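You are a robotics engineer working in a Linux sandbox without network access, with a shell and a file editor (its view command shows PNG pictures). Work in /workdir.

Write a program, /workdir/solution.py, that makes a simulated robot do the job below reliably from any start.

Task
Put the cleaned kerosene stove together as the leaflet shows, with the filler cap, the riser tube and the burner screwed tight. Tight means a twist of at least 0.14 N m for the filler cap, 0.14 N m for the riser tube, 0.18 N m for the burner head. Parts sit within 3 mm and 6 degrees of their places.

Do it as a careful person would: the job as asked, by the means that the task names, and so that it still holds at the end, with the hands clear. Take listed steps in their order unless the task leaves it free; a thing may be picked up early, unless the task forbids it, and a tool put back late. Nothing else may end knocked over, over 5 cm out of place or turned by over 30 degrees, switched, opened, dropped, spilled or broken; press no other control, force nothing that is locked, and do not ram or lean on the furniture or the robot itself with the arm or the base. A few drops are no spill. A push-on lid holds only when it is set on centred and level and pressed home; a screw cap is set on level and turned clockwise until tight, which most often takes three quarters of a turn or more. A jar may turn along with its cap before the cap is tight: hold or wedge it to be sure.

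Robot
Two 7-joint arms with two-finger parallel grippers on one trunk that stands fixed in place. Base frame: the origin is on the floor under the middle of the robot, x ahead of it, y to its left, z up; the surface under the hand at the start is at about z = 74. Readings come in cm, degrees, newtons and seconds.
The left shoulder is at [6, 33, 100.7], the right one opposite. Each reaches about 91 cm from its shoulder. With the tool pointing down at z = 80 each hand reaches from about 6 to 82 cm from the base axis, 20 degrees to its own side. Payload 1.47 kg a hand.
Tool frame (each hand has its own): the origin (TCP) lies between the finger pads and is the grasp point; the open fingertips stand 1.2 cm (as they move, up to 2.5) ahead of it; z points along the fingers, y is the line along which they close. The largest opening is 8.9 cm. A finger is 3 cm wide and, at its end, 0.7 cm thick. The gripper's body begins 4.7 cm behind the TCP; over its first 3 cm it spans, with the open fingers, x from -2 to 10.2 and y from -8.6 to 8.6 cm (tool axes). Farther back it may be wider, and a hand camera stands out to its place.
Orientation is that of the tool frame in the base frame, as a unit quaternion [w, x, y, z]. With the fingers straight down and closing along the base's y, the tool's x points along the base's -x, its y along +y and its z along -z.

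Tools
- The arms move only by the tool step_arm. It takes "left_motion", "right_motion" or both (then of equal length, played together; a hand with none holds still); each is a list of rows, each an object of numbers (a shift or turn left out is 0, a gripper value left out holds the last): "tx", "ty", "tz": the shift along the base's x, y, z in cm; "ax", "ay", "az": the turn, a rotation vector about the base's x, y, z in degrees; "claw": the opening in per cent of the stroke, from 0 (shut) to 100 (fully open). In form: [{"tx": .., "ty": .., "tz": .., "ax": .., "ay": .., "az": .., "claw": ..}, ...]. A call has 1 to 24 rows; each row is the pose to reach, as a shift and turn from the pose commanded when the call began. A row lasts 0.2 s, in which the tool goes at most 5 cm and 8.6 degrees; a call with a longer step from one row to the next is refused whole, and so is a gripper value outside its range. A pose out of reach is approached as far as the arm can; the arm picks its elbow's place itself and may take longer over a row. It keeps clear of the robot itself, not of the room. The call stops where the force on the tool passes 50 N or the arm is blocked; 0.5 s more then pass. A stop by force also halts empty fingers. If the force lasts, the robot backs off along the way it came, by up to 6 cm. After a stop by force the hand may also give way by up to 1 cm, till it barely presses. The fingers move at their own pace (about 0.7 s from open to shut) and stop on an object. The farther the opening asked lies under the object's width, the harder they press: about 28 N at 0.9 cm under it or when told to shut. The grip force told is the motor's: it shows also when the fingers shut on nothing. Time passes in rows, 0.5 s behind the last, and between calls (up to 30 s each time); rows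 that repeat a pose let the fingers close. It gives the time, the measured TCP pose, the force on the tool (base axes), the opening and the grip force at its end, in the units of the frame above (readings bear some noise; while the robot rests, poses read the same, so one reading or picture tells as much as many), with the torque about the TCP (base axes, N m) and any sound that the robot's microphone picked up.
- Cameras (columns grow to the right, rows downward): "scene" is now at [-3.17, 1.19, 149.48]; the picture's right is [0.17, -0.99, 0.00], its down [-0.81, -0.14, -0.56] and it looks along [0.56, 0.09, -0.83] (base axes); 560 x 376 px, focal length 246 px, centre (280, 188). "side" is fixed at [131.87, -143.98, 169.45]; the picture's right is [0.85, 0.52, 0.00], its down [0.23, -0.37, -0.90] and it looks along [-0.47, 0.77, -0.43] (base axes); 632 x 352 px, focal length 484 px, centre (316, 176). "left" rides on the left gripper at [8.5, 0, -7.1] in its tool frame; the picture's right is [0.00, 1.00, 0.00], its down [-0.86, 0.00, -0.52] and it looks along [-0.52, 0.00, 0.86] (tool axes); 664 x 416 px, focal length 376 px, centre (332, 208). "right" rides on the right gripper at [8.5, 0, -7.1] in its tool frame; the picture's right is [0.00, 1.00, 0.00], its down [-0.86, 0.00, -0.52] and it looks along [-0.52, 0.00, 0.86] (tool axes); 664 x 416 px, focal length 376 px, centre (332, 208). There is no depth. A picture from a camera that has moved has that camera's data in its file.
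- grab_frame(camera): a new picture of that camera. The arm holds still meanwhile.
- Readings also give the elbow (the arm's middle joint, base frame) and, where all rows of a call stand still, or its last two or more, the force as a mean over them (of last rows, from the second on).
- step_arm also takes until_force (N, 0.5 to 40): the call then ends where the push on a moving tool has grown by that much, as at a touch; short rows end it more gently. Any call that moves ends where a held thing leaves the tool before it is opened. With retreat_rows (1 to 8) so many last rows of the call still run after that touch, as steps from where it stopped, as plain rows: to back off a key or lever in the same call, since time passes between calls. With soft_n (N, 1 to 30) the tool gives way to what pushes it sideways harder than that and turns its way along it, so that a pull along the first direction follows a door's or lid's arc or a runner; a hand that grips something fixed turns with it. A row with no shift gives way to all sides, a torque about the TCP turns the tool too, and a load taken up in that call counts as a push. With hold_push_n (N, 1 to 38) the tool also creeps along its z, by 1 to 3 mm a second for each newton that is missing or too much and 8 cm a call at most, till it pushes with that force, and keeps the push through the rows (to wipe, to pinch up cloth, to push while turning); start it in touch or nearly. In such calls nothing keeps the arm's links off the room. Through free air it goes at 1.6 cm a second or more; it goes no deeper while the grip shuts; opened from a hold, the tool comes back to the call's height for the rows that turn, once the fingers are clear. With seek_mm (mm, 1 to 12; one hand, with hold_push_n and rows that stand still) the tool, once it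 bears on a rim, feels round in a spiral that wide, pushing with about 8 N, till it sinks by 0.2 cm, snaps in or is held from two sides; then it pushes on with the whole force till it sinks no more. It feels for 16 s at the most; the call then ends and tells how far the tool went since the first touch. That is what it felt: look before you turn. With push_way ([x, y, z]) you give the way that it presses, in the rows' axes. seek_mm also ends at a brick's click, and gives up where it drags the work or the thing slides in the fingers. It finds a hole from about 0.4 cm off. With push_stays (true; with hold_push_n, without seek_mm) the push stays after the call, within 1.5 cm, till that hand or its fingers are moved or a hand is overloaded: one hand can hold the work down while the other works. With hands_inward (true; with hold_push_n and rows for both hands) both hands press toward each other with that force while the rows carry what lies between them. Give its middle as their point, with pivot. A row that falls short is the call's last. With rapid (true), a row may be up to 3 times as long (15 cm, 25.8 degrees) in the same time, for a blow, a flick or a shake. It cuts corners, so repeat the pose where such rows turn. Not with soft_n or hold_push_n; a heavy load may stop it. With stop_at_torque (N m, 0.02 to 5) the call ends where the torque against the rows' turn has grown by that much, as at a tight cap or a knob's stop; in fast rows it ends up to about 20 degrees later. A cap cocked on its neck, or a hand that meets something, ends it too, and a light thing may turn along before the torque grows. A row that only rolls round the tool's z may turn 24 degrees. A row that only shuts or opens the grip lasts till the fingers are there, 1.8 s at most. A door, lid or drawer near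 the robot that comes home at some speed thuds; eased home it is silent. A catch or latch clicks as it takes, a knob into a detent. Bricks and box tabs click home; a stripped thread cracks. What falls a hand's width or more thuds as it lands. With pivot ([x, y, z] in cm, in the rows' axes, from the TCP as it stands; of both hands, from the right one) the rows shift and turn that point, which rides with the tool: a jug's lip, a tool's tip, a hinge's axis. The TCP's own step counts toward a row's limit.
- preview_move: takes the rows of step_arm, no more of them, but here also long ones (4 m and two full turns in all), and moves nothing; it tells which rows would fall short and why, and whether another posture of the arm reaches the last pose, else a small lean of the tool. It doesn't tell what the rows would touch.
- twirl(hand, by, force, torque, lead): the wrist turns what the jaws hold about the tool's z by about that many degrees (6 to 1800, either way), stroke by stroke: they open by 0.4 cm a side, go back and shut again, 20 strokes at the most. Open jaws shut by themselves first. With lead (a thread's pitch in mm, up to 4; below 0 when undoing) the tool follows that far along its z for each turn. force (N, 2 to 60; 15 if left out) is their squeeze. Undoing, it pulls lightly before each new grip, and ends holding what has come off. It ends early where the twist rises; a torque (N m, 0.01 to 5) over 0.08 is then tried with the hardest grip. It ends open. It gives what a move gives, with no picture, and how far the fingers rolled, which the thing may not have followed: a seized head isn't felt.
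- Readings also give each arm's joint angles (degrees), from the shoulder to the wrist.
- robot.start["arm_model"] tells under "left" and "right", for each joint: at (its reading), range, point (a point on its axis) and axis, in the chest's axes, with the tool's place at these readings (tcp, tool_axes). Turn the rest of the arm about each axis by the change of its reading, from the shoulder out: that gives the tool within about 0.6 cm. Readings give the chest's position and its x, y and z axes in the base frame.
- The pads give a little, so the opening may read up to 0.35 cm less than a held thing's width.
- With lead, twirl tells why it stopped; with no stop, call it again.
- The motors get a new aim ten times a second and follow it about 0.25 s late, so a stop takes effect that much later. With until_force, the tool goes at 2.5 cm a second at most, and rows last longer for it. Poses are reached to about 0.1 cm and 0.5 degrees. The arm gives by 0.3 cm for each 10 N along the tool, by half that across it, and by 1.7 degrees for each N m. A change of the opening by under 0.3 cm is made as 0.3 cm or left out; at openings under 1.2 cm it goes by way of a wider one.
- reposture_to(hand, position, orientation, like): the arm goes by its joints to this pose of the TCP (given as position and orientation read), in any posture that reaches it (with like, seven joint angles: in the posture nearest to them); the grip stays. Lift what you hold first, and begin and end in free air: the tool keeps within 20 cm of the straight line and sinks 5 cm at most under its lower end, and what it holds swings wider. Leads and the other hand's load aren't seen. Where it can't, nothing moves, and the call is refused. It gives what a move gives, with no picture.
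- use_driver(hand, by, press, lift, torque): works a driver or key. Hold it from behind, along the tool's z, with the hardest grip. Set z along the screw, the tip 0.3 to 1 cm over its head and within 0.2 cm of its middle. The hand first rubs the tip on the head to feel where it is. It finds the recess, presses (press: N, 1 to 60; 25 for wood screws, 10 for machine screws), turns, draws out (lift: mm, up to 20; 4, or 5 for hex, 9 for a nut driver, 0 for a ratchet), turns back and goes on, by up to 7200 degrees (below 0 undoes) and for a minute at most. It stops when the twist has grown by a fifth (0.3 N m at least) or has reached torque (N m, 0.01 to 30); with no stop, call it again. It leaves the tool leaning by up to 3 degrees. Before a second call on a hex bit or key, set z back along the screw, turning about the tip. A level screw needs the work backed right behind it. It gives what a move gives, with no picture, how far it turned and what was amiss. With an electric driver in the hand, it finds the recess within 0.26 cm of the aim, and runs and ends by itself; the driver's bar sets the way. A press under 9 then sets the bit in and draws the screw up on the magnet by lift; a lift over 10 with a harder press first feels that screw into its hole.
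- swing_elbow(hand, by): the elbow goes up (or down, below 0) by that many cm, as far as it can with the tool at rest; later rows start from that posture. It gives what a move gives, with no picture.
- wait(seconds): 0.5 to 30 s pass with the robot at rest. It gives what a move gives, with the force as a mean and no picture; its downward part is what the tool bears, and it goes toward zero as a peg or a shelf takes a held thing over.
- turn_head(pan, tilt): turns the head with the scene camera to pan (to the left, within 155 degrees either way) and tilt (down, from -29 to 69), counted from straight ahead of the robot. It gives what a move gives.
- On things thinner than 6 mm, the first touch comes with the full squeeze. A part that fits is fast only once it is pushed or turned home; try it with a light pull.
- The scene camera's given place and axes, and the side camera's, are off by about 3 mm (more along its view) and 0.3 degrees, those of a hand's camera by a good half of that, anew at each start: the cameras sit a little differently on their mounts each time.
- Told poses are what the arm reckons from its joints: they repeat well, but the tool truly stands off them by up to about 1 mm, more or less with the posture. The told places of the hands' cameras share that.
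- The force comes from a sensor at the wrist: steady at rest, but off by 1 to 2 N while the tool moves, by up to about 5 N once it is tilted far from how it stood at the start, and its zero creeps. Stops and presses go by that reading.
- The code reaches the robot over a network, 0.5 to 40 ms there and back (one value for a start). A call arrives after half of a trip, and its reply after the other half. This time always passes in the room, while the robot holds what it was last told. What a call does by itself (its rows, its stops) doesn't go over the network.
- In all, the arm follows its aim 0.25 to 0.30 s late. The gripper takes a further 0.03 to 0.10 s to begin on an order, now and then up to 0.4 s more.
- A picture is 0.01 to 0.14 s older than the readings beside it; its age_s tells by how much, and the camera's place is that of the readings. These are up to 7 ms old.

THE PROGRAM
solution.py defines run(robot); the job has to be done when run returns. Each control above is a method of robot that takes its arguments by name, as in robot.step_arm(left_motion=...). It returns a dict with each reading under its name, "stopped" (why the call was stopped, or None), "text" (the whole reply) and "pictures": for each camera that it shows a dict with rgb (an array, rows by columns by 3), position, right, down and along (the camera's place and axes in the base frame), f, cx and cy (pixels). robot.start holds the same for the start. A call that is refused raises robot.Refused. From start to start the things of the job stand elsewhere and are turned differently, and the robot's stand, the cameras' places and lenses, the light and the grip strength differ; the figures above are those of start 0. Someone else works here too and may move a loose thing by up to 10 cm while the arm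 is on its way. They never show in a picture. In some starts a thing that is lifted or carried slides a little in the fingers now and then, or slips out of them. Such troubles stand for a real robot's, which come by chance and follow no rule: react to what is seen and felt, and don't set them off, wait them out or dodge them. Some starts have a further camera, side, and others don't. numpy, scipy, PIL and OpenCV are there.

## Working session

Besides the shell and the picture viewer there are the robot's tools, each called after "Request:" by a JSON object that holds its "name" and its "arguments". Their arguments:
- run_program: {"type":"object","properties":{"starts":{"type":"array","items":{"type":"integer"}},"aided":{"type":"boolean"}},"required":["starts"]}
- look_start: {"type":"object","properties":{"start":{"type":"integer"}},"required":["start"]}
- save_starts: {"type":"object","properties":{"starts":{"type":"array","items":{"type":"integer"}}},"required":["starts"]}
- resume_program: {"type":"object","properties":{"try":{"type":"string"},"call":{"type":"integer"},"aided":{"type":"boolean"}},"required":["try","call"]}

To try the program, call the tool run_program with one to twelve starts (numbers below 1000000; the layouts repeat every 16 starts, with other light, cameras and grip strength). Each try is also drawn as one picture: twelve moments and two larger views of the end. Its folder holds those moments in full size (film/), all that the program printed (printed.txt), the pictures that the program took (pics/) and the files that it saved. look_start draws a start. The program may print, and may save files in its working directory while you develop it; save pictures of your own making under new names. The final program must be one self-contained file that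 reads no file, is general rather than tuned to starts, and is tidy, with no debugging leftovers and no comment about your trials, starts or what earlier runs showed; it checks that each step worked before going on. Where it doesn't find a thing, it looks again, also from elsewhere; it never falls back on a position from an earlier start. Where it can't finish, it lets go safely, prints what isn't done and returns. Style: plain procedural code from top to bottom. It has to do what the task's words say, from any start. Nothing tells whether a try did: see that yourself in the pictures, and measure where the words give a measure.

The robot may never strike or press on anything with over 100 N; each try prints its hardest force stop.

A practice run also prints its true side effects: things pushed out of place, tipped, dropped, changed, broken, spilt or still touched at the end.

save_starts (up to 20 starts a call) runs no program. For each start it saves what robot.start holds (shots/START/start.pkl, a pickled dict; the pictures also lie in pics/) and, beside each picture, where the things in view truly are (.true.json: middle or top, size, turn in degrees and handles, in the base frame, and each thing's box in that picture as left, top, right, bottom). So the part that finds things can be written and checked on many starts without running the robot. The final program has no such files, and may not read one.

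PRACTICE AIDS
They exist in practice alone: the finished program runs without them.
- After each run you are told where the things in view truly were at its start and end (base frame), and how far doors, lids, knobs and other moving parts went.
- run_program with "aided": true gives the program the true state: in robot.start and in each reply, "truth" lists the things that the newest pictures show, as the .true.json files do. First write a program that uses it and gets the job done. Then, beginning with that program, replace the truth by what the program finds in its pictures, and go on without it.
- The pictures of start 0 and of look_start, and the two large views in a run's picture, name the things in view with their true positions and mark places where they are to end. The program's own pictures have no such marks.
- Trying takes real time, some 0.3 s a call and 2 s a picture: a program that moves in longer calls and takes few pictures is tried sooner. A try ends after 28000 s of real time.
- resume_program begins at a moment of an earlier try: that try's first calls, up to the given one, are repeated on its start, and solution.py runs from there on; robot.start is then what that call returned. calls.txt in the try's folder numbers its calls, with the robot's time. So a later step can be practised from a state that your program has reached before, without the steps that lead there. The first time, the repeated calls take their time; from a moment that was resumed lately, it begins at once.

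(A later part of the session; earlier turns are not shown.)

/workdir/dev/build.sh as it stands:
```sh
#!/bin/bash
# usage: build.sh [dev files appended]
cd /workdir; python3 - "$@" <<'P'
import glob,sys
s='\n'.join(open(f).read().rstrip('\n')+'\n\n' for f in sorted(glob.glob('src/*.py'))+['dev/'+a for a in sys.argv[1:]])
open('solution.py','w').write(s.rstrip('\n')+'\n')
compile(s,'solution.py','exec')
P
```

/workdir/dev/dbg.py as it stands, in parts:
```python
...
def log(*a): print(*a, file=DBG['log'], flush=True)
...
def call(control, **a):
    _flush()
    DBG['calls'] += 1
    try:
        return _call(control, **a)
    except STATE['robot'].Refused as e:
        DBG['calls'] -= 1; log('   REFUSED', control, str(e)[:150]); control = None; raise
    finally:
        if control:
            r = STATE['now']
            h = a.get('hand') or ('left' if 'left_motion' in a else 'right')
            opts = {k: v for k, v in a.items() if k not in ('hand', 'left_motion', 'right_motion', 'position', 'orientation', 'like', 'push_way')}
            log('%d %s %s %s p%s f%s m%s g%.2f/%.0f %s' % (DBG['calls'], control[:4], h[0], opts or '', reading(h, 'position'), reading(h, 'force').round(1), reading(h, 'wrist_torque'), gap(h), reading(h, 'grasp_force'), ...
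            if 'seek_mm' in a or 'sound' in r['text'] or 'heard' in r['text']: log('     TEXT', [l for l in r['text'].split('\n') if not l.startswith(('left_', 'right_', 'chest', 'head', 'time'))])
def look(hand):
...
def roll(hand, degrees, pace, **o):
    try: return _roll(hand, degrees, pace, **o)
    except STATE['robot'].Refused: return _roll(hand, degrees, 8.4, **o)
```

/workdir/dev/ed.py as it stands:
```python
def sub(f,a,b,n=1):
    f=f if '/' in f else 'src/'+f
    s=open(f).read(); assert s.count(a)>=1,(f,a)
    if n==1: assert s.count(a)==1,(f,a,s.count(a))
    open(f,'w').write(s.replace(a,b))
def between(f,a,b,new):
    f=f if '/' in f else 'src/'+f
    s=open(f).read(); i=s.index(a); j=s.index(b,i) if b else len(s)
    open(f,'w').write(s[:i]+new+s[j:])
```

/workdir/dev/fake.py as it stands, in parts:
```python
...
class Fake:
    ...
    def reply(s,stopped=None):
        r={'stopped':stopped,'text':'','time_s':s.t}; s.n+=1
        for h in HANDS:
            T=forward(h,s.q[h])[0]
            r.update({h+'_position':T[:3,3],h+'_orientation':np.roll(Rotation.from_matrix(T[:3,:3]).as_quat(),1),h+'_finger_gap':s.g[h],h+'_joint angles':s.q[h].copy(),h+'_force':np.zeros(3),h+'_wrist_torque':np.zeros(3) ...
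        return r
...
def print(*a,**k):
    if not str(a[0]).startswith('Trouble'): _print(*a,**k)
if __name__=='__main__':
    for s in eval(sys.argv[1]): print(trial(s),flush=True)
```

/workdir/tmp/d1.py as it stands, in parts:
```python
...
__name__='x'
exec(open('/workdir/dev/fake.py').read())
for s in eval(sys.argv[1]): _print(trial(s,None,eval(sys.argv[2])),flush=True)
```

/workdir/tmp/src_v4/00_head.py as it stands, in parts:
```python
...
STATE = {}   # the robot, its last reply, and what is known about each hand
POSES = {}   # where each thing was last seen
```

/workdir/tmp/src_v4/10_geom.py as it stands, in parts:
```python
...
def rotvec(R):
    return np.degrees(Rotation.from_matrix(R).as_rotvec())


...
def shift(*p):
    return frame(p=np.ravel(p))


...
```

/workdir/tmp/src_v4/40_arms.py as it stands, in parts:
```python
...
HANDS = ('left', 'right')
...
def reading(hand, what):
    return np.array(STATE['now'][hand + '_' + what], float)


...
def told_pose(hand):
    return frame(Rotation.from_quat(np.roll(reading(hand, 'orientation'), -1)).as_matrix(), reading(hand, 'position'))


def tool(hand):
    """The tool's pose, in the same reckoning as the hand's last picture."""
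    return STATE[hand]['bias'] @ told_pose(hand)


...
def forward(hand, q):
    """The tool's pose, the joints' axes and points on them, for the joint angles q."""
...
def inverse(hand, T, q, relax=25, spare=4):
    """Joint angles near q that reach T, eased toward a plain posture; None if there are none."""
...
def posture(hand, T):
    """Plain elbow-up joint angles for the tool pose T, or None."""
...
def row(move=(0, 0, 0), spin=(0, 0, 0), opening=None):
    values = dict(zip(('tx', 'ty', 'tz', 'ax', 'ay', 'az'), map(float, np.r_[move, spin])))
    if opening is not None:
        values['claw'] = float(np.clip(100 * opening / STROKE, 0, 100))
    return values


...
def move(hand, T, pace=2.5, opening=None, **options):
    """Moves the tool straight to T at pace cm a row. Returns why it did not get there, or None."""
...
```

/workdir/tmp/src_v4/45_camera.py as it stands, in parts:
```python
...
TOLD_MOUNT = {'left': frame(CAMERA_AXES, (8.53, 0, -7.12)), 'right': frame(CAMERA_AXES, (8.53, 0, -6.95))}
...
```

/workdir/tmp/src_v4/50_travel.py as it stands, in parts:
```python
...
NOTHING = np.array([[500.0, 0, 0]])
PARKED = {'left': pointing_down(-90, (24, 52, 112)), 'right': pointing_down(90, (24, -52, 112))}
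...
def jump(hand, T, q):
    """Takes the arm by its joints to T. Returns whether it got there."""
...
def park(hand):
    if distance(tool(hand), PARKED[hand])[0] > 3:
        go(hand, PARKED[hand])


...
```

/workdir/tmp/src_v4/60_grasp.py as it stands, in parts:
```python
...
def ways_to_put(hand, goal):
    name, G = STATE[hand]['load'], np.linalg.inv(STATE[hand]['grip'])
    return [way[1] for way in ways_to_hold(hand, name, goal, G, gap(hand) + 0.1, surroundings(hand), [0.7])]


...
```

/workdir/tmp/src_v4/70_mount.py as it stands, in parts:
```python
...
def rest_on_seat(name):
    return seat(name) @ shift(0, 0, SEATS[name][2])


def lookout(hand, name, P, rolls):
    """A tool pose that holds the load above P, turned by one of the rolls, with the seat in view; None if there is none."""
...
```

```bash
cd /workdir && export OMP_NUM_THREADS=1 && cat > tmp/r3.py <<'E'
exec(open('/workdir/dev/fake.py').read().split("if __name__")[0])
PAIRS=[]
for run,lay,k in (('025_start47',15,163),('025_start30',14,174),('023_start31',15,161)):
    s,p,n,st=pickle.load(open(f'runs/{run}/cp_done_pump_plunger.pkl','rb'))
    st0=pickle.load(open(f'shots/{lay}/start.pkl','rb')); st0.update(st)
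    r=Fake(st0); STATE.update(s); STATE['robot']=r
    for h in HANDS: STATE[h].setdefault('missed',[])
    v,poses,load=pickle.load(open(f'runs/{run}/v{k}.pkl','rb'))
    POSES.update(p); STATE['right'].update({'load':load,'grip':np.linalg.inv(v['tool'])@poses[load],'held at':2.64})
    r.q={'left':posture('left',PARKED['left']),'right':posture('right',v['tool'])}; r.g['right']=2.64; STATE['now']=r.reply()
    print(run,'at look',r.q['right'].round(), v['tool'][:3,3],v['tool'][:3,2],v['tool'][:3,0])
    w=ways_to_put('right',rest_on_seat(load))
    for rolls in ((70,-70,45,-45,25,-25),(0,)):
        T=lookout('right',load,w[0],rolls); q=posture('right',T); print(T[:3,3],T[:3,2],T[:3,0],q.round(),forward('right',q)[2][5].round())
E
python3 tmp/r3.py
```

```text
025_start47 at look [ 39.  11.  -1. 127. -98.  11. -70.] [48.68  4.09 89.16] [ 0.65  0.27 -0.71] [-0.65 -0.27 -0.71]
[49.42  3.39 89.29] [ 0.36  0.57 -0.74] [-0.4  -0.62 -0.67] [ 42.  11.   2. 127.  86.   9.  84.] [ 34.  -6. 108.]
[48.64  5.23 89.29] [ 0.65 -0.14 -0.74] [-0.72  0.16 -0.67] [ 55.  17.  -3. 117. -60.  43. -71.] [ 33.   1. 109.]
025_start30 at look [ 66.  29.  22. 148.  55. -71. 169.] [28.15  8.76 87.29] [ 0.75  0.51 -0.42] [-0.34 -0.24 -0.91]
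[34.11 12.8  88.3 ] [ 0.74  0.51 -0.43] [-0.35 -0.25 -0.9 ] [ 58.  31.  23. 138.  50. -64. 161.] [12.  0. 92.]
[33.79 13.6  88.3 ] [ 0.89  0.15 -0.43] [-0.42 -0.08 -0.9 ] [ 79.  16.  -2. 128. -92.  56. -40.] [ 15.   5. 104.]
023_start31 at look [ 20.  21.   3. 115.  72.  54.  54.] [50.77  2.95 88.78] [-0.11  0.81 -0.58] [ 0.07 -0.57 -0.82]
[48.56  4.93 88.94] [ 0.81  0.04 -0.58] [-0.58 -0.03 -0.81] [ 52.  14.  -2. 126. -93.  37. -54.] [ 31.  -2. 107.]
[49.94  3.15 88.94] [ 0.24  0.77 -0.58] [-0.17 -0.56 -0.81] [ 32.  12.   1. 127. 101.  32.  51.] [ 39. -12. 107.]
```

```bash
cd /workdir && export OMP_NUM_THREADS=1 && python3 - <<'E'
exec(open('dev/ed.py').read())
sub('dev/dbg.py',"""DBG['calls'] -= 1; log('   REFUSED', control, str(e)[:150]); control = None; raise""",
"""DBG['calls'] -= 1; log('   REFUSED', control, str(e)[:150])
        if control == 'reposture_to':
            h = a['hand']; s = told_pose(h); R = Rotation.from_quat(np.roll(a['orientation'], -1)).as_matrix()
            why = STATE['robot'].preview_move(**{h + '_motion': [row(a['position'] - s[:3, 3], rotvec(R @ s[:3, :3].T))]})['text']
            log('      from', reading(h, 'joint angles').round(), 'to', np.round(a['like']), np.round(a['position'], 1), R[:, 2], why[:260])
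        control = None; raise""")
sub('dev/dbg.py',"""(r['stopped'] or '')[:90]))
""","""(r['stopped'] or '')[:90]), *([reading(h, 'joint angles').round(), 'asked', np.round(a['like'])] if 'like' in a and np.abs(reading(h, 'joint angles') - a['like']).max() > 15 else []))
""")
E
cat > dev/exp1.py <<'E'
def run(robot):
    STATE.update(robot=robot, now=robot.start, clutter=NOTHING, surveys=0, mounted=[], taken=set(), tried=Counter(), engaged='right')
    for hand in HANDS:
        STATE[hand] = {'bias': np.eye(4), 'mount': TOLD_MOUNT[hand], 'sent': told_pose(hand), 'load': None, 'holds tank': False, 'missed': []}
    for hand in HANDS:
        move(hand, shift(0, 0, max(0, 108 - tool(hand)[2, 3])) @ tool(hand))
    park('left')
    h = 'right'
    def to(q, up=8):
        T = shift(0, 0, up) @ forward(h, np.array(q, float))[0]; q = inverse(h, T, q, 0, 0)
        ok = jump(h, T, q); log('  ->', ok, reading(h, 'joint angles').round(), 'asked', q.round()); return ok
    home = [30, -10, 0, 120, 0, 70, 0]
    for seq in ([[39, 11, -1, 127, -98, 11, -70], [55, 17, -3, 117, -60, 43, -71]],
                [[42, 11, 2, 127, 86, 9, 84], [55, 17, -3, 117, -60, 43, -71]],
                [[66, 29, 22, 148, 55, -71, 169], [58, 31, 23, 138, 50, -64, 161], [79, 16, -2, 128, -92, 56, -40]],
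                [[58, 31, 23, 138, 50, -64, 161]], [[79, 16, -2, 128, -92, 56, -40]], [[55, 17, -3, 117, -60, 43, -71]]):
        log('SEQ'); to(home, 0)
        for q in seq: to(q)
E
dev/build.sh dbg.py exp1.py; grep -B14 -m1 "plan right -0.07" runs/025_start47/log.txt | head -3
```

```text
142 repo l  p[62.7   2.13 95.18] f[-0.4 -0.1 -0.2] m[ 0.02 -0.06  0.01] g3.19/0 
143 step l  p[62.7   2.13 95.17] f[-0.4 -0.1 -0.2] m[ 0.01 -0.06  0.02] g8.84/0 
144 look left
```

Request:
{"name": "run_program", "arguments": {"starts": [47]}}

```text
start 47: the program ran to its end; ended at 51 s after 19 calls; force stops 0; side effects: none; picture: runs/026_start47/film.png
truly, at the start (base frame, cm): stove tank middle [50.4, 4.8, 79.4], turned 78.0 degrees; spirit cup middle [38.5, -25.0, 75.4], turned -90.0 degrees; flame ring middle [62.2, -11.5, 75.5], turned 12.0 degrees; flame cap middle [46.0, -26.0, 75.9], turned -90.0 degrees; pump plunger middle [61.0, 39.2, 77.6], turned -157.0 degrees; stove leg middle [45.3, 24.5, 84.3], turned -90.0 degrees; stove leg middle [50.8, 24.5, 84.3], turned -90.0 degrees; stove leg middle [56.3, 24.6, 84.3], turned -90.0 degrees; pan ring middle [59.0, -25.0, 76.1], turned -90.0 degrees; filler cap middle [44.4, -30.9, 75.6], turned -89.0 degrees; riser tube middle [41.1, -39.4, 75.3], turned -40.0 degrees; burner head middle [33.8, -10.2, 76.1], turned 128.0 degrees; burner parts board middle [51.5, -25.0, 74.8], turned -90.0 degrees; leg rack middle [53.8, 26.6, 75.9], turned -90.0 degrees
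truly, at the end (base frame, cm): stove tank middle [50.4, 4.8, 79.4], turned 78.0 degrees; spirit cup middle [38.5, -25.0, 75.4], turned -90.0 degrees; flame ring middle [62.2, -11.5, 75.5], turned 12.0 degrees; flame cap middle [46.0, -26.0, 75.9], turned -90.0 degrees; pump plunger middle [61.0, 39.2, 77.6], turned -157.0 degrees; stove leg middle [45.3, 24.5, 84.3], turned -90.0 degrees; stove leg middle [50.8, 24.5, 84.3], turned -90.0 degrees; stove leg middle [56.3, 24.6, 84.3], turned -90.0 degrees; pan ring middle [59.0, -25.0, 76.1], turned -90.0 degrees; filler cap middle [44.4, -30.9, 75.6], turned -89.0 degrees; riser tube middle [41.1, -39.4, 75.3], turned -40.0 degrees; burner head middle [33.8, -10.2, 76.1], turned 128.0 degrees; leg rack middle [53.8, 26.6, 75.9], turned -90.0 degrees; burner parts board middle [51.5, -25.0, 74.8], turned -90.0 degrees; yellow school t-shirt middle [82.9, 17.0, 77.5], its own corners (two of the hem, then the upper outer ends) [[74.8, 17.5, 74.2], [82.4, 19.3, 74.1], [84.5, 7.2, 74.1], [76.8, 24.3, 74.3]], the middle of its top edge [92.1, 11.7, 74.2], 17% lying open
```

```bash
cd /workdir && cat runs/026_start47/log.txt | cut -c1-400
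```

```text
1 step l  p[ 38.     9.3  110.19] f[ 0.1 -0.1  0. ] m[0.01 0.01 0.01] g8.88/0 
2 step r  p[ 38.3  -25.99 111.4 ] f[ 0.  -0.1  0. ] m[0.01 0.   0.  ] g8.88/0 
3 repo l  p[ 23.95  52.   111.98] f[0.2 0.3 0. ] m[-0.04  0.03  0.  ] g8.88/0 
SEQ
4 repo r  p[ 42.86 -11.72 101.32] f[0.2 0.1 0. ] m[-0.02  0.04  0.  ] g8.88/0 
  -> True [ 32. -10.  -2. 120.  -0.  70.   0.] asked [ 30. -10.   0. 120.   0.  70.   0.]
5 repo r  p[48.68  3.87 96.81] f[ 2.4 -2.3 -0.6] m[0.26 0.21 0.31] g8.88/0 
  -> True [  36.    1.    3.  130.  -66.   13. -102.] asked [  40.    1.   -1.  131.  -66.   13. -102.]
6 repo r  p[48.46  5.42 96.9 ] f[ 2.2 -1.3 -2.1] m[0.1  0.05 0.07] g8.88/0 
  -> True [ 53.  10.   1. 114. -53.  50. -81.] asked [ 54.  10.  -1. 114. -52.  50. -82.]
SEQ
7 repo r  p[ 42.81 -11.73 101.39] f[ 0.2 -0.2  0. ] m[0.02 0.03 0.  ] g8.88/0 
  -> True [ 30. -10.   0. 120.  -0.  70.   0.] asked [ 30. -10.   0. 120.   0.  70.   0.]
8 repo r  p[49.31  3.84 97.35] f[ 1.6 -2.2  1.4] m[0.15 0.26 0.25] g8.88/0 
  -> True [ 32.   1.  10. 130.  53.  14. 116.] asked [ 43.   1.  -2. 130.  53.  13. 116.]
9 repo r  p[48.44  5.45 96.94] f[ 2.1 -1.2 -1.9] m[0.09 0.06 0.06] g8.88/0 
  -> True [ 52.  10.   2. 114. -53.  50. -81.] asked [ 54.  10.  -1. 114. -52.  50. -82.]
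SEQ
10 repo r  p[ 42.81 -11.73 101.35] f[0.2 0.1 0. ] m[-0.01  0.03 -0.01] g8.88/0 
  -> True [ 30. -10.   0. 120.   0.  70.  -0.] asked [ 30. -10.   0. 120.   0.  70.   0.]
11 repo r  p[28.44  8.85 95.63] f[ 2.7 -3.2 -0.1] m[0.21 0.17 0.56] g8.88/0 
  -> True [ 63.  11.  28. 148.  66. -59. 156.] asked [ 65.  11.  26. 148.  66. -59. 156.]
12 repo r  p[33.68 13.24 96.28] f[ 2.8 -3.4  0. ] m[0.22 0.18 0.58] g8.88/0 
  -> True [ 59.  16.  24. 138.  62. -54. 150.] asked [ 57.  16.  26. 138.  61. -54. 150.]
13 repo r  p[33.46 13.89 96.51] f[ 3.  -2.8 -1.5] m[ 0.22 -0.01  0.43] g8.88/0 
  -> True [ 73.   6.   4. 128. -86.  57. -52.] asked [ 79.   6.  -2. 128. -85.  57. -52.]
SEQ
14 repo r  p[ 42.79 -11.7  101.34] f[ 0.   0.1 -0.3] m[0.   0.01 0.  ] g8.88/0 
  -> True [ 28. -10.   1. 120.   0.  70.  -0.] asked [ 30. -10.   0. 120.   0.  70.   0.]
15 repo r  p[33.57 13.18 96.25] f[ 2.8 -3.2 -0.1] m[0.22 0.18 0.56] g8.88/0 
  -> True [ 58.  16.  26. 138.  62. -53. 149.] asked [ 57.  16.  26. 138.  61. -54. 150.]
SEQ
16 repo r  p[ 42.87 -11.81 101.4 ] f[-0.1 -0.1  0.1] m[ 0.02 -0.01  0.  ] g8.88/0 
  -> True [ 25. -10.   5. 120.   1.  70.  -1.] asked [ 30. -10.   0. 120.   0.  70.   0.]
17 repo r  p[33.45 13.88 96.49] f[ 2.6 -2.9 -1.6] m[ 0.23 -0.05  0.44] g8.88/0 
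  -> True [ 74.   6.   3. 128. -86.  57. -52.] asked [ 79.   6.  -2. 128. -85.  57. -52.]
SEQ
18 repo r  p[ 42.83 -11.73 101.36] f[ 0.2 -0.1 -0.3] m[0.02 0.03 0.  ] g8.88/0 
  -> True [ 32. -10.  -2. 120.  -0.  70.   0.] asked [ 30. -10.   0. 120.   0.  70.   0.]
19 repo r  p[48.43  5.46 96.98] f[ 2.2 -1.  -2. ] m[0.07 0.05 0.06] g8.88/0 
  -> True [ 52.  10.   2. 114. -53.  50. -82.] asked [ 54.  10.  -1. 114. -52.  50. -82.]
```

```bash
cd /workdir && grep -B42 -A3 "TROUBLE the stove has been moved" runs/025_start41/log.txt | cut -c1-170; dev/L 025_start20 | grep -B9 -A16 "TROUBLE"
```

```text
131 look left
  seen pump plunger 0.62 [52.2  48.18 75.37] tilt 93.1 
plan left 0.41 2.38 4.4 tilt 18 lean 75 False
132 repo l  p[52.02 53.23 82.09] f[-0.1 -0.1 -0.1] m[ 0.02 -0.01  0.  ] g8.88/0 
133 step l  p[52.01 53.22 82.09] f[-0.1 -0.2 -0.4] m[ 0.   -0.01  0.  ] g5.35/0 
134 look left
  last look 0.67 [ 0.01  0.06 -0.1 ] 0.4
135 step l  p[52.01 52.83 80.51] f[ 0.  -0.2 -0.2] m[ 0.01 -0.01  0.  ] g4.35/0 
136 step l {'until_force': 4} p[52.05 51.63 77.21] f[-0.1 -0.2 -0.3] m[ 0.02 -0.02  0.  ] g4.35/0 
137 step l  p[52.04 51.64 77.23] f[ 0.1  0.2 -0.2] m[-0.04  0.    0.  ] g2.35/24 
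took pump plunger True 2.35 2.38 [ 0.05 -0.05  0.01]
138 step l  p[52.03 51.63 83.18] f[ 0.  -0.1 -0.4] m[0.02 0.   0.  ] g2.35/24 
139 repo l  p[ 50.53  36.4  108.52] f[ 0.  -0.3 -0.5] m[0.04 0.01 0.  ] g2.35/25 
140 repo l  p[49.   21.42 93.85] f[ 0.1  0.3 -0.3] m[-0.03  0.    0.03] g2.35/25 
141 look left
in hand 0.66 [ 0.02  0.   -0.  ] [-0.04  0.74  0.18]
142 repo l  p[42.66 19.57 95.38] f[ 0.4 -0.1 -0.8] m[0.05 0.03 0.03] g2.35/25 
143 look left
in hand 0.67 [-0. -0.  0.] [0.01 0.1  0.01]
  seen tank 0.49 [42.38 12.56 79.3 ] tilt 0.0 86.8
144 repo l  p[43.   25.85 95.18] f[-0.1  0.2 -0.5] m[ 0.   -0.02 -0.01] g2.35/24 
145 step l  p[43.02 25.75 92.12] f[-0.1  0.1 -0.4] m[ 0.01 -0.01  0.  ] g2.35/24 
146 step l  p[43.03 25.74 92.14] f[ 0.   0.2 -0.6] m[ 0.01 -0.01  0.  ] g2.35/25 
147 step l {'until_force': 7} p[42.84 22.08 87.81] f[ 1.8  0.1 -1.5] m[ 0.05 -0.05  0.07] g2.35/25 stopped in row 17 (left hand): the force on the tool changed by as much
  lowered 0.27
148 step l {'hold_push_n': 9, 'seek_mm': 4} p[42.67 20.57 87.58] f[ 0.2  0.6 -0.2] m[0.07 0.02 0.02] g2.35/25 stopped in row 4 (left hand): it sank and bears again, or is
     TEXT ["left joints allow a turn about the tool's z of: [130.0, -210.0]", 'the left tool went since the first touch: [-0.16, -1.4, -0.08]', 'stopped in row 4 (left ha
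seek [ 0.92 -0.17 -0.85]
149 step l  p[42.67 20.57 87.58] f[ 0.1  0.1 -0.2] m[0.01 0.01 0.01] g3.25/0 
150 step l  p[42.82 17.52 91.58] f[-0.1  0.5 -0.1] m[-0.04  0.   -0.01] g3.25/0 
== checkpoint put pump plunger call 150 t 303.7 19:35:26
151 repo l  p[42.73 17.9  95.19] f[-0.3  0.2 -0.1] m[-0.01 -0.05  0.  ] g3.25/0 
152 step l  p[42.74 17.89 95.2 ] f[-0.4  0.1 -0.4] m[ 0.   -0.05  0.  ] g8.88/0 
153 look left
154 repo l  p[46.47 21.36 95.18] f[0.  0.1 0. ] m[-0.01  0.    0.  ] g8.88/0 
155 look left
  seen tank 0.13 [42.38 12.56 79.3 ] tilt 0.0 86.8
156 repo l  p[ 48.96  12.33 102.08] f[-0.1  0.  -0.4] m[ 0.   -0.02  0.  ] g8.88/0 
157 look left
158 repo l  p[ 42.16   5.93 102.11] f[-0.1 -0.1 -0.3] m[ 0.01 -0.02  0.01] g8.88/0 
159 look left
  seen tank 0.68 [42.22 11.2  79.42] tilt 0.0 87.5
TROUBLE the stove has been moved
160 repo l  p[42.47 16.46 95.33] f[ 0.1  0.  -0.4] m[0. 0. 0.] g8.88/0 
161 look left
162 repo l  p[46.16 20.09 95.21] f[-0.3 -0.1 -0.2] m[ 0.02 -0.05 -0.01] g8.88/0 
369   last look 0.5 [-0.06  0.1  -0.21] 0.4
372 took flame ring True 4.93 4.98 [-0.06 -0.02  0.03]
376 in hand 0.62 [-0.06 -0.   -0.  ] [-0.05 -0.9   0.  ]
378 in hand 0.63 [ 0.01 -0.   -0.01] [ 0.08  0.15 -0.02]
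378   seen tank 0.47 [44.66 15.13 79.55] tilt 0.0 175.6
380   lowered -0.24
382 == checkpoint put flame ring call 382 t 711.8 19:47:50
387   seen tank 0.46 [44.68 15.2  79.6 ] tilt 0.0 175.6
387 CHECK flame ring 0.47 [-0.22  0.13 -0.19] 6.6
387 TROUBLE the flame ring does not sit in its place
391   seen flame ring 0.48 [44.74 15.19 90.5 ] tilt 6.4 
391 plan left 0.76 4.98 7.0 tilt 14 lean 20 False
394   last look 0.41 [-0.01 -0.06  0.02] 1.0
397 took flame ring True 4.96 4.98 [ 0.04 -0.05 -0.02]
400 in hand 0.6 [-0.18 -0.    0.07] [ 0.08 -5.47 -0.03]
402 in hand 0.66 [-0.01 -0.    0.01] [-0.01 -0.05  0.04]
402   seen tank 0.45 [44.67 15.16 79.57] tilt 0.0 175.9
404   lowered -0.23
406 == checkpoint put flame ring call 406 t 754.5 19:48:50
411   seen tank 0.49 [44.66 15.2  79.58] tilt 0.0 175.7
411 CHECK flame ring 0.51 [-0.15  0.03 -0.02] 2.4
411 == checkpoint done flame ring call 411 t 759.7 19:48:58
415   seen flame cap 0.62 [ 33.53 -13.75  76.07] tilt 0.1 
415 plan left 0.75 2.36 4.4 tilt 0 lean 0 False
418   last look 0.35 [ 0.01 -0.05  0.04] 0.1
421 took flame cap True 2.27 2.36 [-0.01  0.05 -0.02]
```

```bash
cd /workdir && ls && wc -l src/*.py && cat dev/build.sh && cat src/00_head.py src/10_geom.py src/20_shapes.py
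```

```text
dev
pics
runs
shots
solution.py
src
start0
tmp
   18 src/00_head.py
  105 src/10_geom.py
  108 src/20_shapes.py
  142 src/30_fit.py
  232 src/35_search.py
  153 src/40_arms.py
   40 src/45_camera.py
  198 src/50_travel.py
  212 src/55_survey.py
  262 src/60_grasp.py
  228 src/70_mount.py
   49 src/80_run.py
 1747 total
#!/bin/bash
# usage: build.sh [dev files appended]
cd /workdir; python3 - "$@" <<'P'
import glob,sys
s='\n'.join(open(f).read().rstrip('\n')+'\n\n' for f in sorted(glob.glob('src/*.py'))+['dev/'+a for a in sys.argv[1:]])
open('solution.py','w').write(s.rstrip('\n')+'\n')
compile(s,'solution.py','exec')
P
"""Puts the kerosene stove together in the order of its leaflet.

The hand cameras are calibrated on the fingers. Every part is found by fitting
its shape to the edges in their pictures: before it is taken, in the fingers,
and again where it has been put.
"""
from collections import Counter
from itertools import islice

import cv2
import numpy as np
from scipy import ndimage
from scipy.spatial import Delaunay, cKDTree
from scipy.spatial.transform import Rotation


STATE = {}   # the robot, its last reply, and what is known about each hand
POSES = {}   # where each thing was last seen
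# ------------------------------------------------------------------ geometry
# Lengths are in cm and angles in degrees. A pose is a 4 x 4 matrix.

X, Y, Z = np.eye(3)


def unit(v):
    return np.asarray(v, float) / max(np.linalg.norm(v), 1e-12)


def rot(axis, degrees):
    return cv2.Rodrigues(unit(axis) * np.radians(degrees))[0]


def rotvec(R):
    return np.degrees(Rotation.from_matrix(R).as_rotvec())


def frame(R=np.eye(3), p=(0, 0, 0)):
    T = np.eye(4)
    T[:3, :3], T[:3, 3] = R, p
    return T


def shift(*p):
    return frame(p=np.ravel(p))


def turn(axis, degrees):
    return frame(rot(axis, degrees))


def apply(T, points):
    return np.asarray(points, float) @ T[:3, :3].T + T[:3, 3]


def angle(a, b):
    return np.degrees(np.arccos(np.clip(unit(a) @ unit(b), -1, 1)))


def heading(v):
    return np.degrees(np.arctan2(v[1], v[0]))


def swing(a, b):
    """The shortest rotation that takes direction a to direction b."""
    axis = np.cross(a, b)
    if np.linalg.norm(axis) < 1e-9:
        axis = np.cross(a, [0.6, 0.8, 0.01])
    return rot(axis, angle(a, b))


def lathe(profile, T=np.eye(4), n=36):
    """A solid of revolution about z from a closed, anticlockwise (r, z) outline."""
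    r, z = np.array(profile, float).T
    a = 2 * np.pi * np.arange(n) / n
    V = np.stack([np.outer(r, np.cos(a)), np.outer(r, np.sin(a)), np.outer(z, np.ones(n))], -1)
    F = []
    for i in range(len(r)):
        j = (i + 1) % len(r)
        for k in range(n):
            m = (k + 1) % n
            if r[i] > 0:
                F.append((i * n + k, i * n + m, j * n + m * (r[j] > 0)))
            if r[j] > 0:
                F.append((i * n + k * (r[i] > 0), j * n + m, j * n + k))
    return apply(T, V.reshape(-1, 3)), np.array(F)


def prism(outline, y0, y1, T=np.eye(4)):
    """A convex, anticlockwise (x, z) outline, drawn out from y0 to y1."""
    n = len(outline)
    V = [(x, y, z) for y in sorted((y0, y1)) for x, z in outline]
    F = [f for i in range(1, n - 1) for f in ((0, i, i + 1), (n, n + i + 1, n + i))]
    F += [f for i in range(n) for j in [(i + 1) % n] for f in ((i, n + i, n + j), (i, n + j, j))]
    return apply(T, V), np.array(F)


def box(x0, x1, y0, y1, z0, z1, T=np.eye(4)):
    return prism([(x0, z0), (x1, z0), (x1, z1), (x0, z1)], y0, y1, T)


def mesh(*solids):
    """Joins solids and lists their edges, each with the two faces that meet there."""
    starts = np.cumsum([0] + [len(v) for v, _ in solids])
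    V = np.vstack([v for v, _ in solids])
    F = np.vstack([f + s for (_, f), s in zip(solids, starts)])
    N = np.cross(V[F[:, 1]] - V[F[:, 0]], V[F[:, 2]] - V[F[:, 0]])
    N /= np.linalg.norm(N, axis=1)[:, None] + 1e-12
    owner = {(f[i], f[(i + 1) % 3]): k for k, f in enumerate(F.tolist()) for i in range(3)}
    E = np.array([(i, j, k, owner[j, i]) for (i, j), k in owner.items() if i < j])
    bend = (N[E[:, 2]] * N[E[:, 3]]).sum(1)
    keep = bend < 0.99999
    return {'V': V, 'F': F, 'N': N, 'E': E[keep], 'sharp': bend[keep] < 0.8}



def surface(shape, spacing):
    """Points all over a mesh, about spacing apart."""
    corners = shape['V'][shape['F']]
    area = np.linalg.norm(np.cross(corners[:, 1] - corners[:, 0], corners[:, 2] - corners[:, 0]), axis=1)
    chance = np.random.default_rng(0)
    faces = chance.choice(len(area), int(4 * area.sum() / spacing ** 2), p=area / area.sum())
    points = np.r_[shape['V'], (chance.dirichlet([1, 1, 1], len(faces))[:, None] @ corners[faces])[:, 0]]
    return points[np.unique(np.round(points / spacing), axis=0, return_index=True)[1]]
# -------------------------------------------------------------------- shapes
# A part's origin is the middle of its foot and its z points up as it is mounted.

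TABLE = 74.0
PLATE = 0.8
LEGS = ('first leg', 'second leg', 'third leg')

PROFILES = {
    'filler cap': [(0.55, 0), (1.42, 0), (1.42, 1.4), (0.9, 1.52), (0, 1.6), (0, 1.2), (0.55, 1.2)],
    'pump plunger': [(0, 0), (0.69, 0), (0.69, 0.85), (0.27, 0.85), (0.27, 2.57), (0.4, 2.57), (0.68, 2.97),
                     (0.68, 3.96), (1.13, 3.96), (1.13, 4.57), (0.27, 4.57), (0.27, 5.57), (0.78, 5.57),
                     (1.19, 5.87), (1.19, 7.0), (0.76, 7.27), (0, 7.28)],
    'riser tube': [(0.55, 0), (1.32, 0), (1.32, 1.8), (0.68, 2.2), (0.68, 3.0), (1.07, 3.19), (1.07, 3.4),
                   (0.37, 3.4), (0.37, 4.54), (0.27, 4.69), (0, 4.69), (0, 1.2), (0.55, 1.2)],
    'spirit cup': [(0.45, 0), (2.69, 0), (2.69, 1.2), (2.5, 1.2), (2.5, 0.16), (0.45, 0.16)],
    'burner head': [(0.4, 0), (1.29, 0), (1.29, 0.4), (0.9, 0.72), (0.9, 1.35), (1.7, 2.1), (1.7, 3.2), (2.68, 3.2),
                    (2.68, 3.5), (2.09, 3.5), (2.09, 4.68), (1.89, 4.9), (1.25, 4.9), (1.12, 4.75), (1.12, 3.65),
                    (0, 3.65), (0, 1.0), (0.4, 1.0)],
    'flame ring': [(2.2, 0), (2.49, 0), (2.49, 1.8), (2.2, 1.8)],
    'flame cap': [(0, 0), (1.0, 0), (1.0, 0.7), (1.5, 0.7), (1.69, 1.0), (1.18, 1.23), (1.18, 2.07), (0.94, 2.23),
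                  (0, 2.31)],
    'pan ring': [(6.19, 0), (8.89, 0), (8.89, 0.98), (8.39, 0.98), (8.29, 0.72), (6.8, 0.72), (6.7, 0.98), (6.19, 0.98)],
    'tank body': [(0, 0), (7.4, 0), (7.4, 0.6), (8.36, 1.08), (8.36, 4.19), (7.7, 5.08), (5.6, 6.6), (2.8, 7.45), (0, 7.7)],
}

# Places in the tank's frame, whose x points the way of the pump tube.
FILLER_NECK = turn(Z, 120) @ shift(6.0, 0, 7.3)
CENTRE_NECK = shift(0, 0, 8.3)
PUMP_MOUTH = shift(9.2, 0, 9.92) @ turn(Y, 40)
SOCKETS = [turn(Z, a) @ shift(9.3, 0, 5.05) @ turn(Z, 180) for a in (60, 180, 300)]
RACK_SLOTS = [shift(0, y, PLATE) @ turn(Y, 1.4) for y in (-5.5, 0, 5.5)]


def neck(radius, T):
    return lathe([(0, -1.6), (radius, -1.6), (radius, 0), (0.49, 0), (0.49, 0.86), (0.39, 1.0), (0, 1.0)], T, 24)


def socket(T):
    outer = [(-0.83, -0.6), (1.0, -0.6), (1.0, 0.6), (-0.83, 0.6)]
    inner = [(-0.53, -0.28), (0.53, -0.28), (0.53, 0.28), (-0.53, 0.28)]
    V = [(x, y, z) for ring, z in ((outer, -3.97), (outer, 0), (inner, 0), (inner, -3.97)) for x, y in ring]
    F = []
    for a in range(4):
        for k in range(4):
            b, m = (a + 1) % 4, (k + 1) % 4
            F += [(4 * a + k, 4 * a + m, 4 * b + m), (4 * a + k, 4 * b + m, 4 * b + k)]
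    return apply(T, V), np.array(F)


def leg(T=np.eye(4)):
    """The bar, the arm that bears the pan ring (along x) and the horn above it."""
    return [prism(points, -0.24, 0.24, T) for points in (
        [(-0.3, 0), (0.3, 0), (0.49, 0.6), (0.49, 17.67), (-0.49, 17.67), (-0.49, 0.6)],
        [(0.49, 16.5), (3.99, 17.2), (3.99, 17.67), (0.49, 17.67)],
        [(-0.49, 17.67), (0.1, 17.67), (0.1, 18.2), (-0.32, 19.08), (-0.49, 19.08)])]


SOLIDS = {name: [lathe(profile, n=30 if np.max(profile) < 8 else 66)] for name, profile in PROFILES.items()}
SOLIDS['tank fittings'] = [neck(1.31, CENTRE_NECK), neck(1.21, FILLER_NECK), *map(socket, SOCKETS),
                           lathe([(0, -5), (1.07, -5), (1.07, 0), (0.8, 0), (0.8, -4), (0, -4)], PUMP_MOUTH, 24)]
SOLIDS['tank'] = SOLIDS['tank body'] + SOLIDS['tank fittings']
SOLIDS['leg'] = leg()
SOLIDS['rack blocks'] = [box(-1.59, 1.59, -7.48, 7.48, PLATE, 3.8), box(7.2, 10.8, -12.8, -9.2, PLATE, 3.8)]
SOLIDS['rack'] = SOLIDS['rack blocks'] + [box(-4.95, 12.95, -14.95, 8.95, 0, PLATE)]
SOLIDS['board'] = [box(-17, 17, -12.5, 12.5, 0, PLATE), box(3.5, 4.5, -9, 9, PLATE, 1.6), box(10.5, 11.5, -7, 7, PLATE, 1.6)]
SHAPES = {name: mesh(*solids) for name, solids in SOLIDS.items()}
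POINTS = {name: surface(shape, 0.35 if np.ptp(shape['V']) < 10 or name == 'leg' else 0.6) for name, shape in SHAPES.items()}
PLATES = {'board': ((-17, -12.5), (17, 12.5)), 'rack': ((-4.95, -14.95), (12.95, 8.95))}


def kind(name):
    return 'leg' if name in LEGS else name


def fingertip(gap):
    """How far the fingertips stand ahead of the TCP; the linkage swings them on an arc."""
    return np.sqrt(5.5 ** 2 - (gap / 2 - 0.95) ** 2) - 3.0


def rounded(half, z0, z1):
    c = 0.21
    return [(-half, z0), (half, z0), (half, z1 - c), (half - c, z1), (c - half, z1), (-half, z1 - c)]


def finger_shape(gap):
    tip, y, solids = fingertip(gap), gap / 2, []
    for s in (-1, 1):
        solids += [prism(rounded(1.47, tip - 3.8, tip - 0.128), s * y, s * (y + 0.204)),
                   prism(rounded(1.544, tip - 3.9, tip), s * (y + 0.205), s * (y + 0.696)),
                   box(-0.733, 0.733, s * (y + 0.697), s * (y + 1.396), tip - 3.9, tip - 1.112)]
    return mesh(*solids)


def knuckle_shape(gap):
    tip, y = fingertip(gap), gap / 2
    return mesh(*[box(-1.6, 1.6, s * (y + 0.3), s * (y + 3.2), tip - 7, tip - 3.5) for s in (-1, 1)])


def hand_boxes(gap):
    """Boxes (low corner, high corner) in the tool frame that hold the hand; the first two are the fingertips."""
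    tip, y = fingertip(gap), gap / 2
    pairs = [((-1.55, y, tip - 4), (1.55, y + 0.7, tip)), ((-0.8, y, tip - 4), (0.8, y + 1.4, tip - 1.1)),
             ((-1.6, y, tip - 6), (1.6, y + 2.7, tip - 3.1))]
    boxes = [b for lo, hi in pairs for b in ((lo, hi), ((lo[0], -hi[1], lo[2]), (hi[0], -lo[1], hi[2])))]
    wide = max(y + 4.2, 5.6)
    return np.array(boxes + [((-2, -wide, -11), (2, wide, -4.7)), ((-3.9, -4.5, -16), (3.9, 4.5, -7.7)),
                             ((0, -2.6, -11), (10.3, 2.6, -5.6)), ((-4.8, -4.8, -28), (4.8, 4.8, -15))])
```

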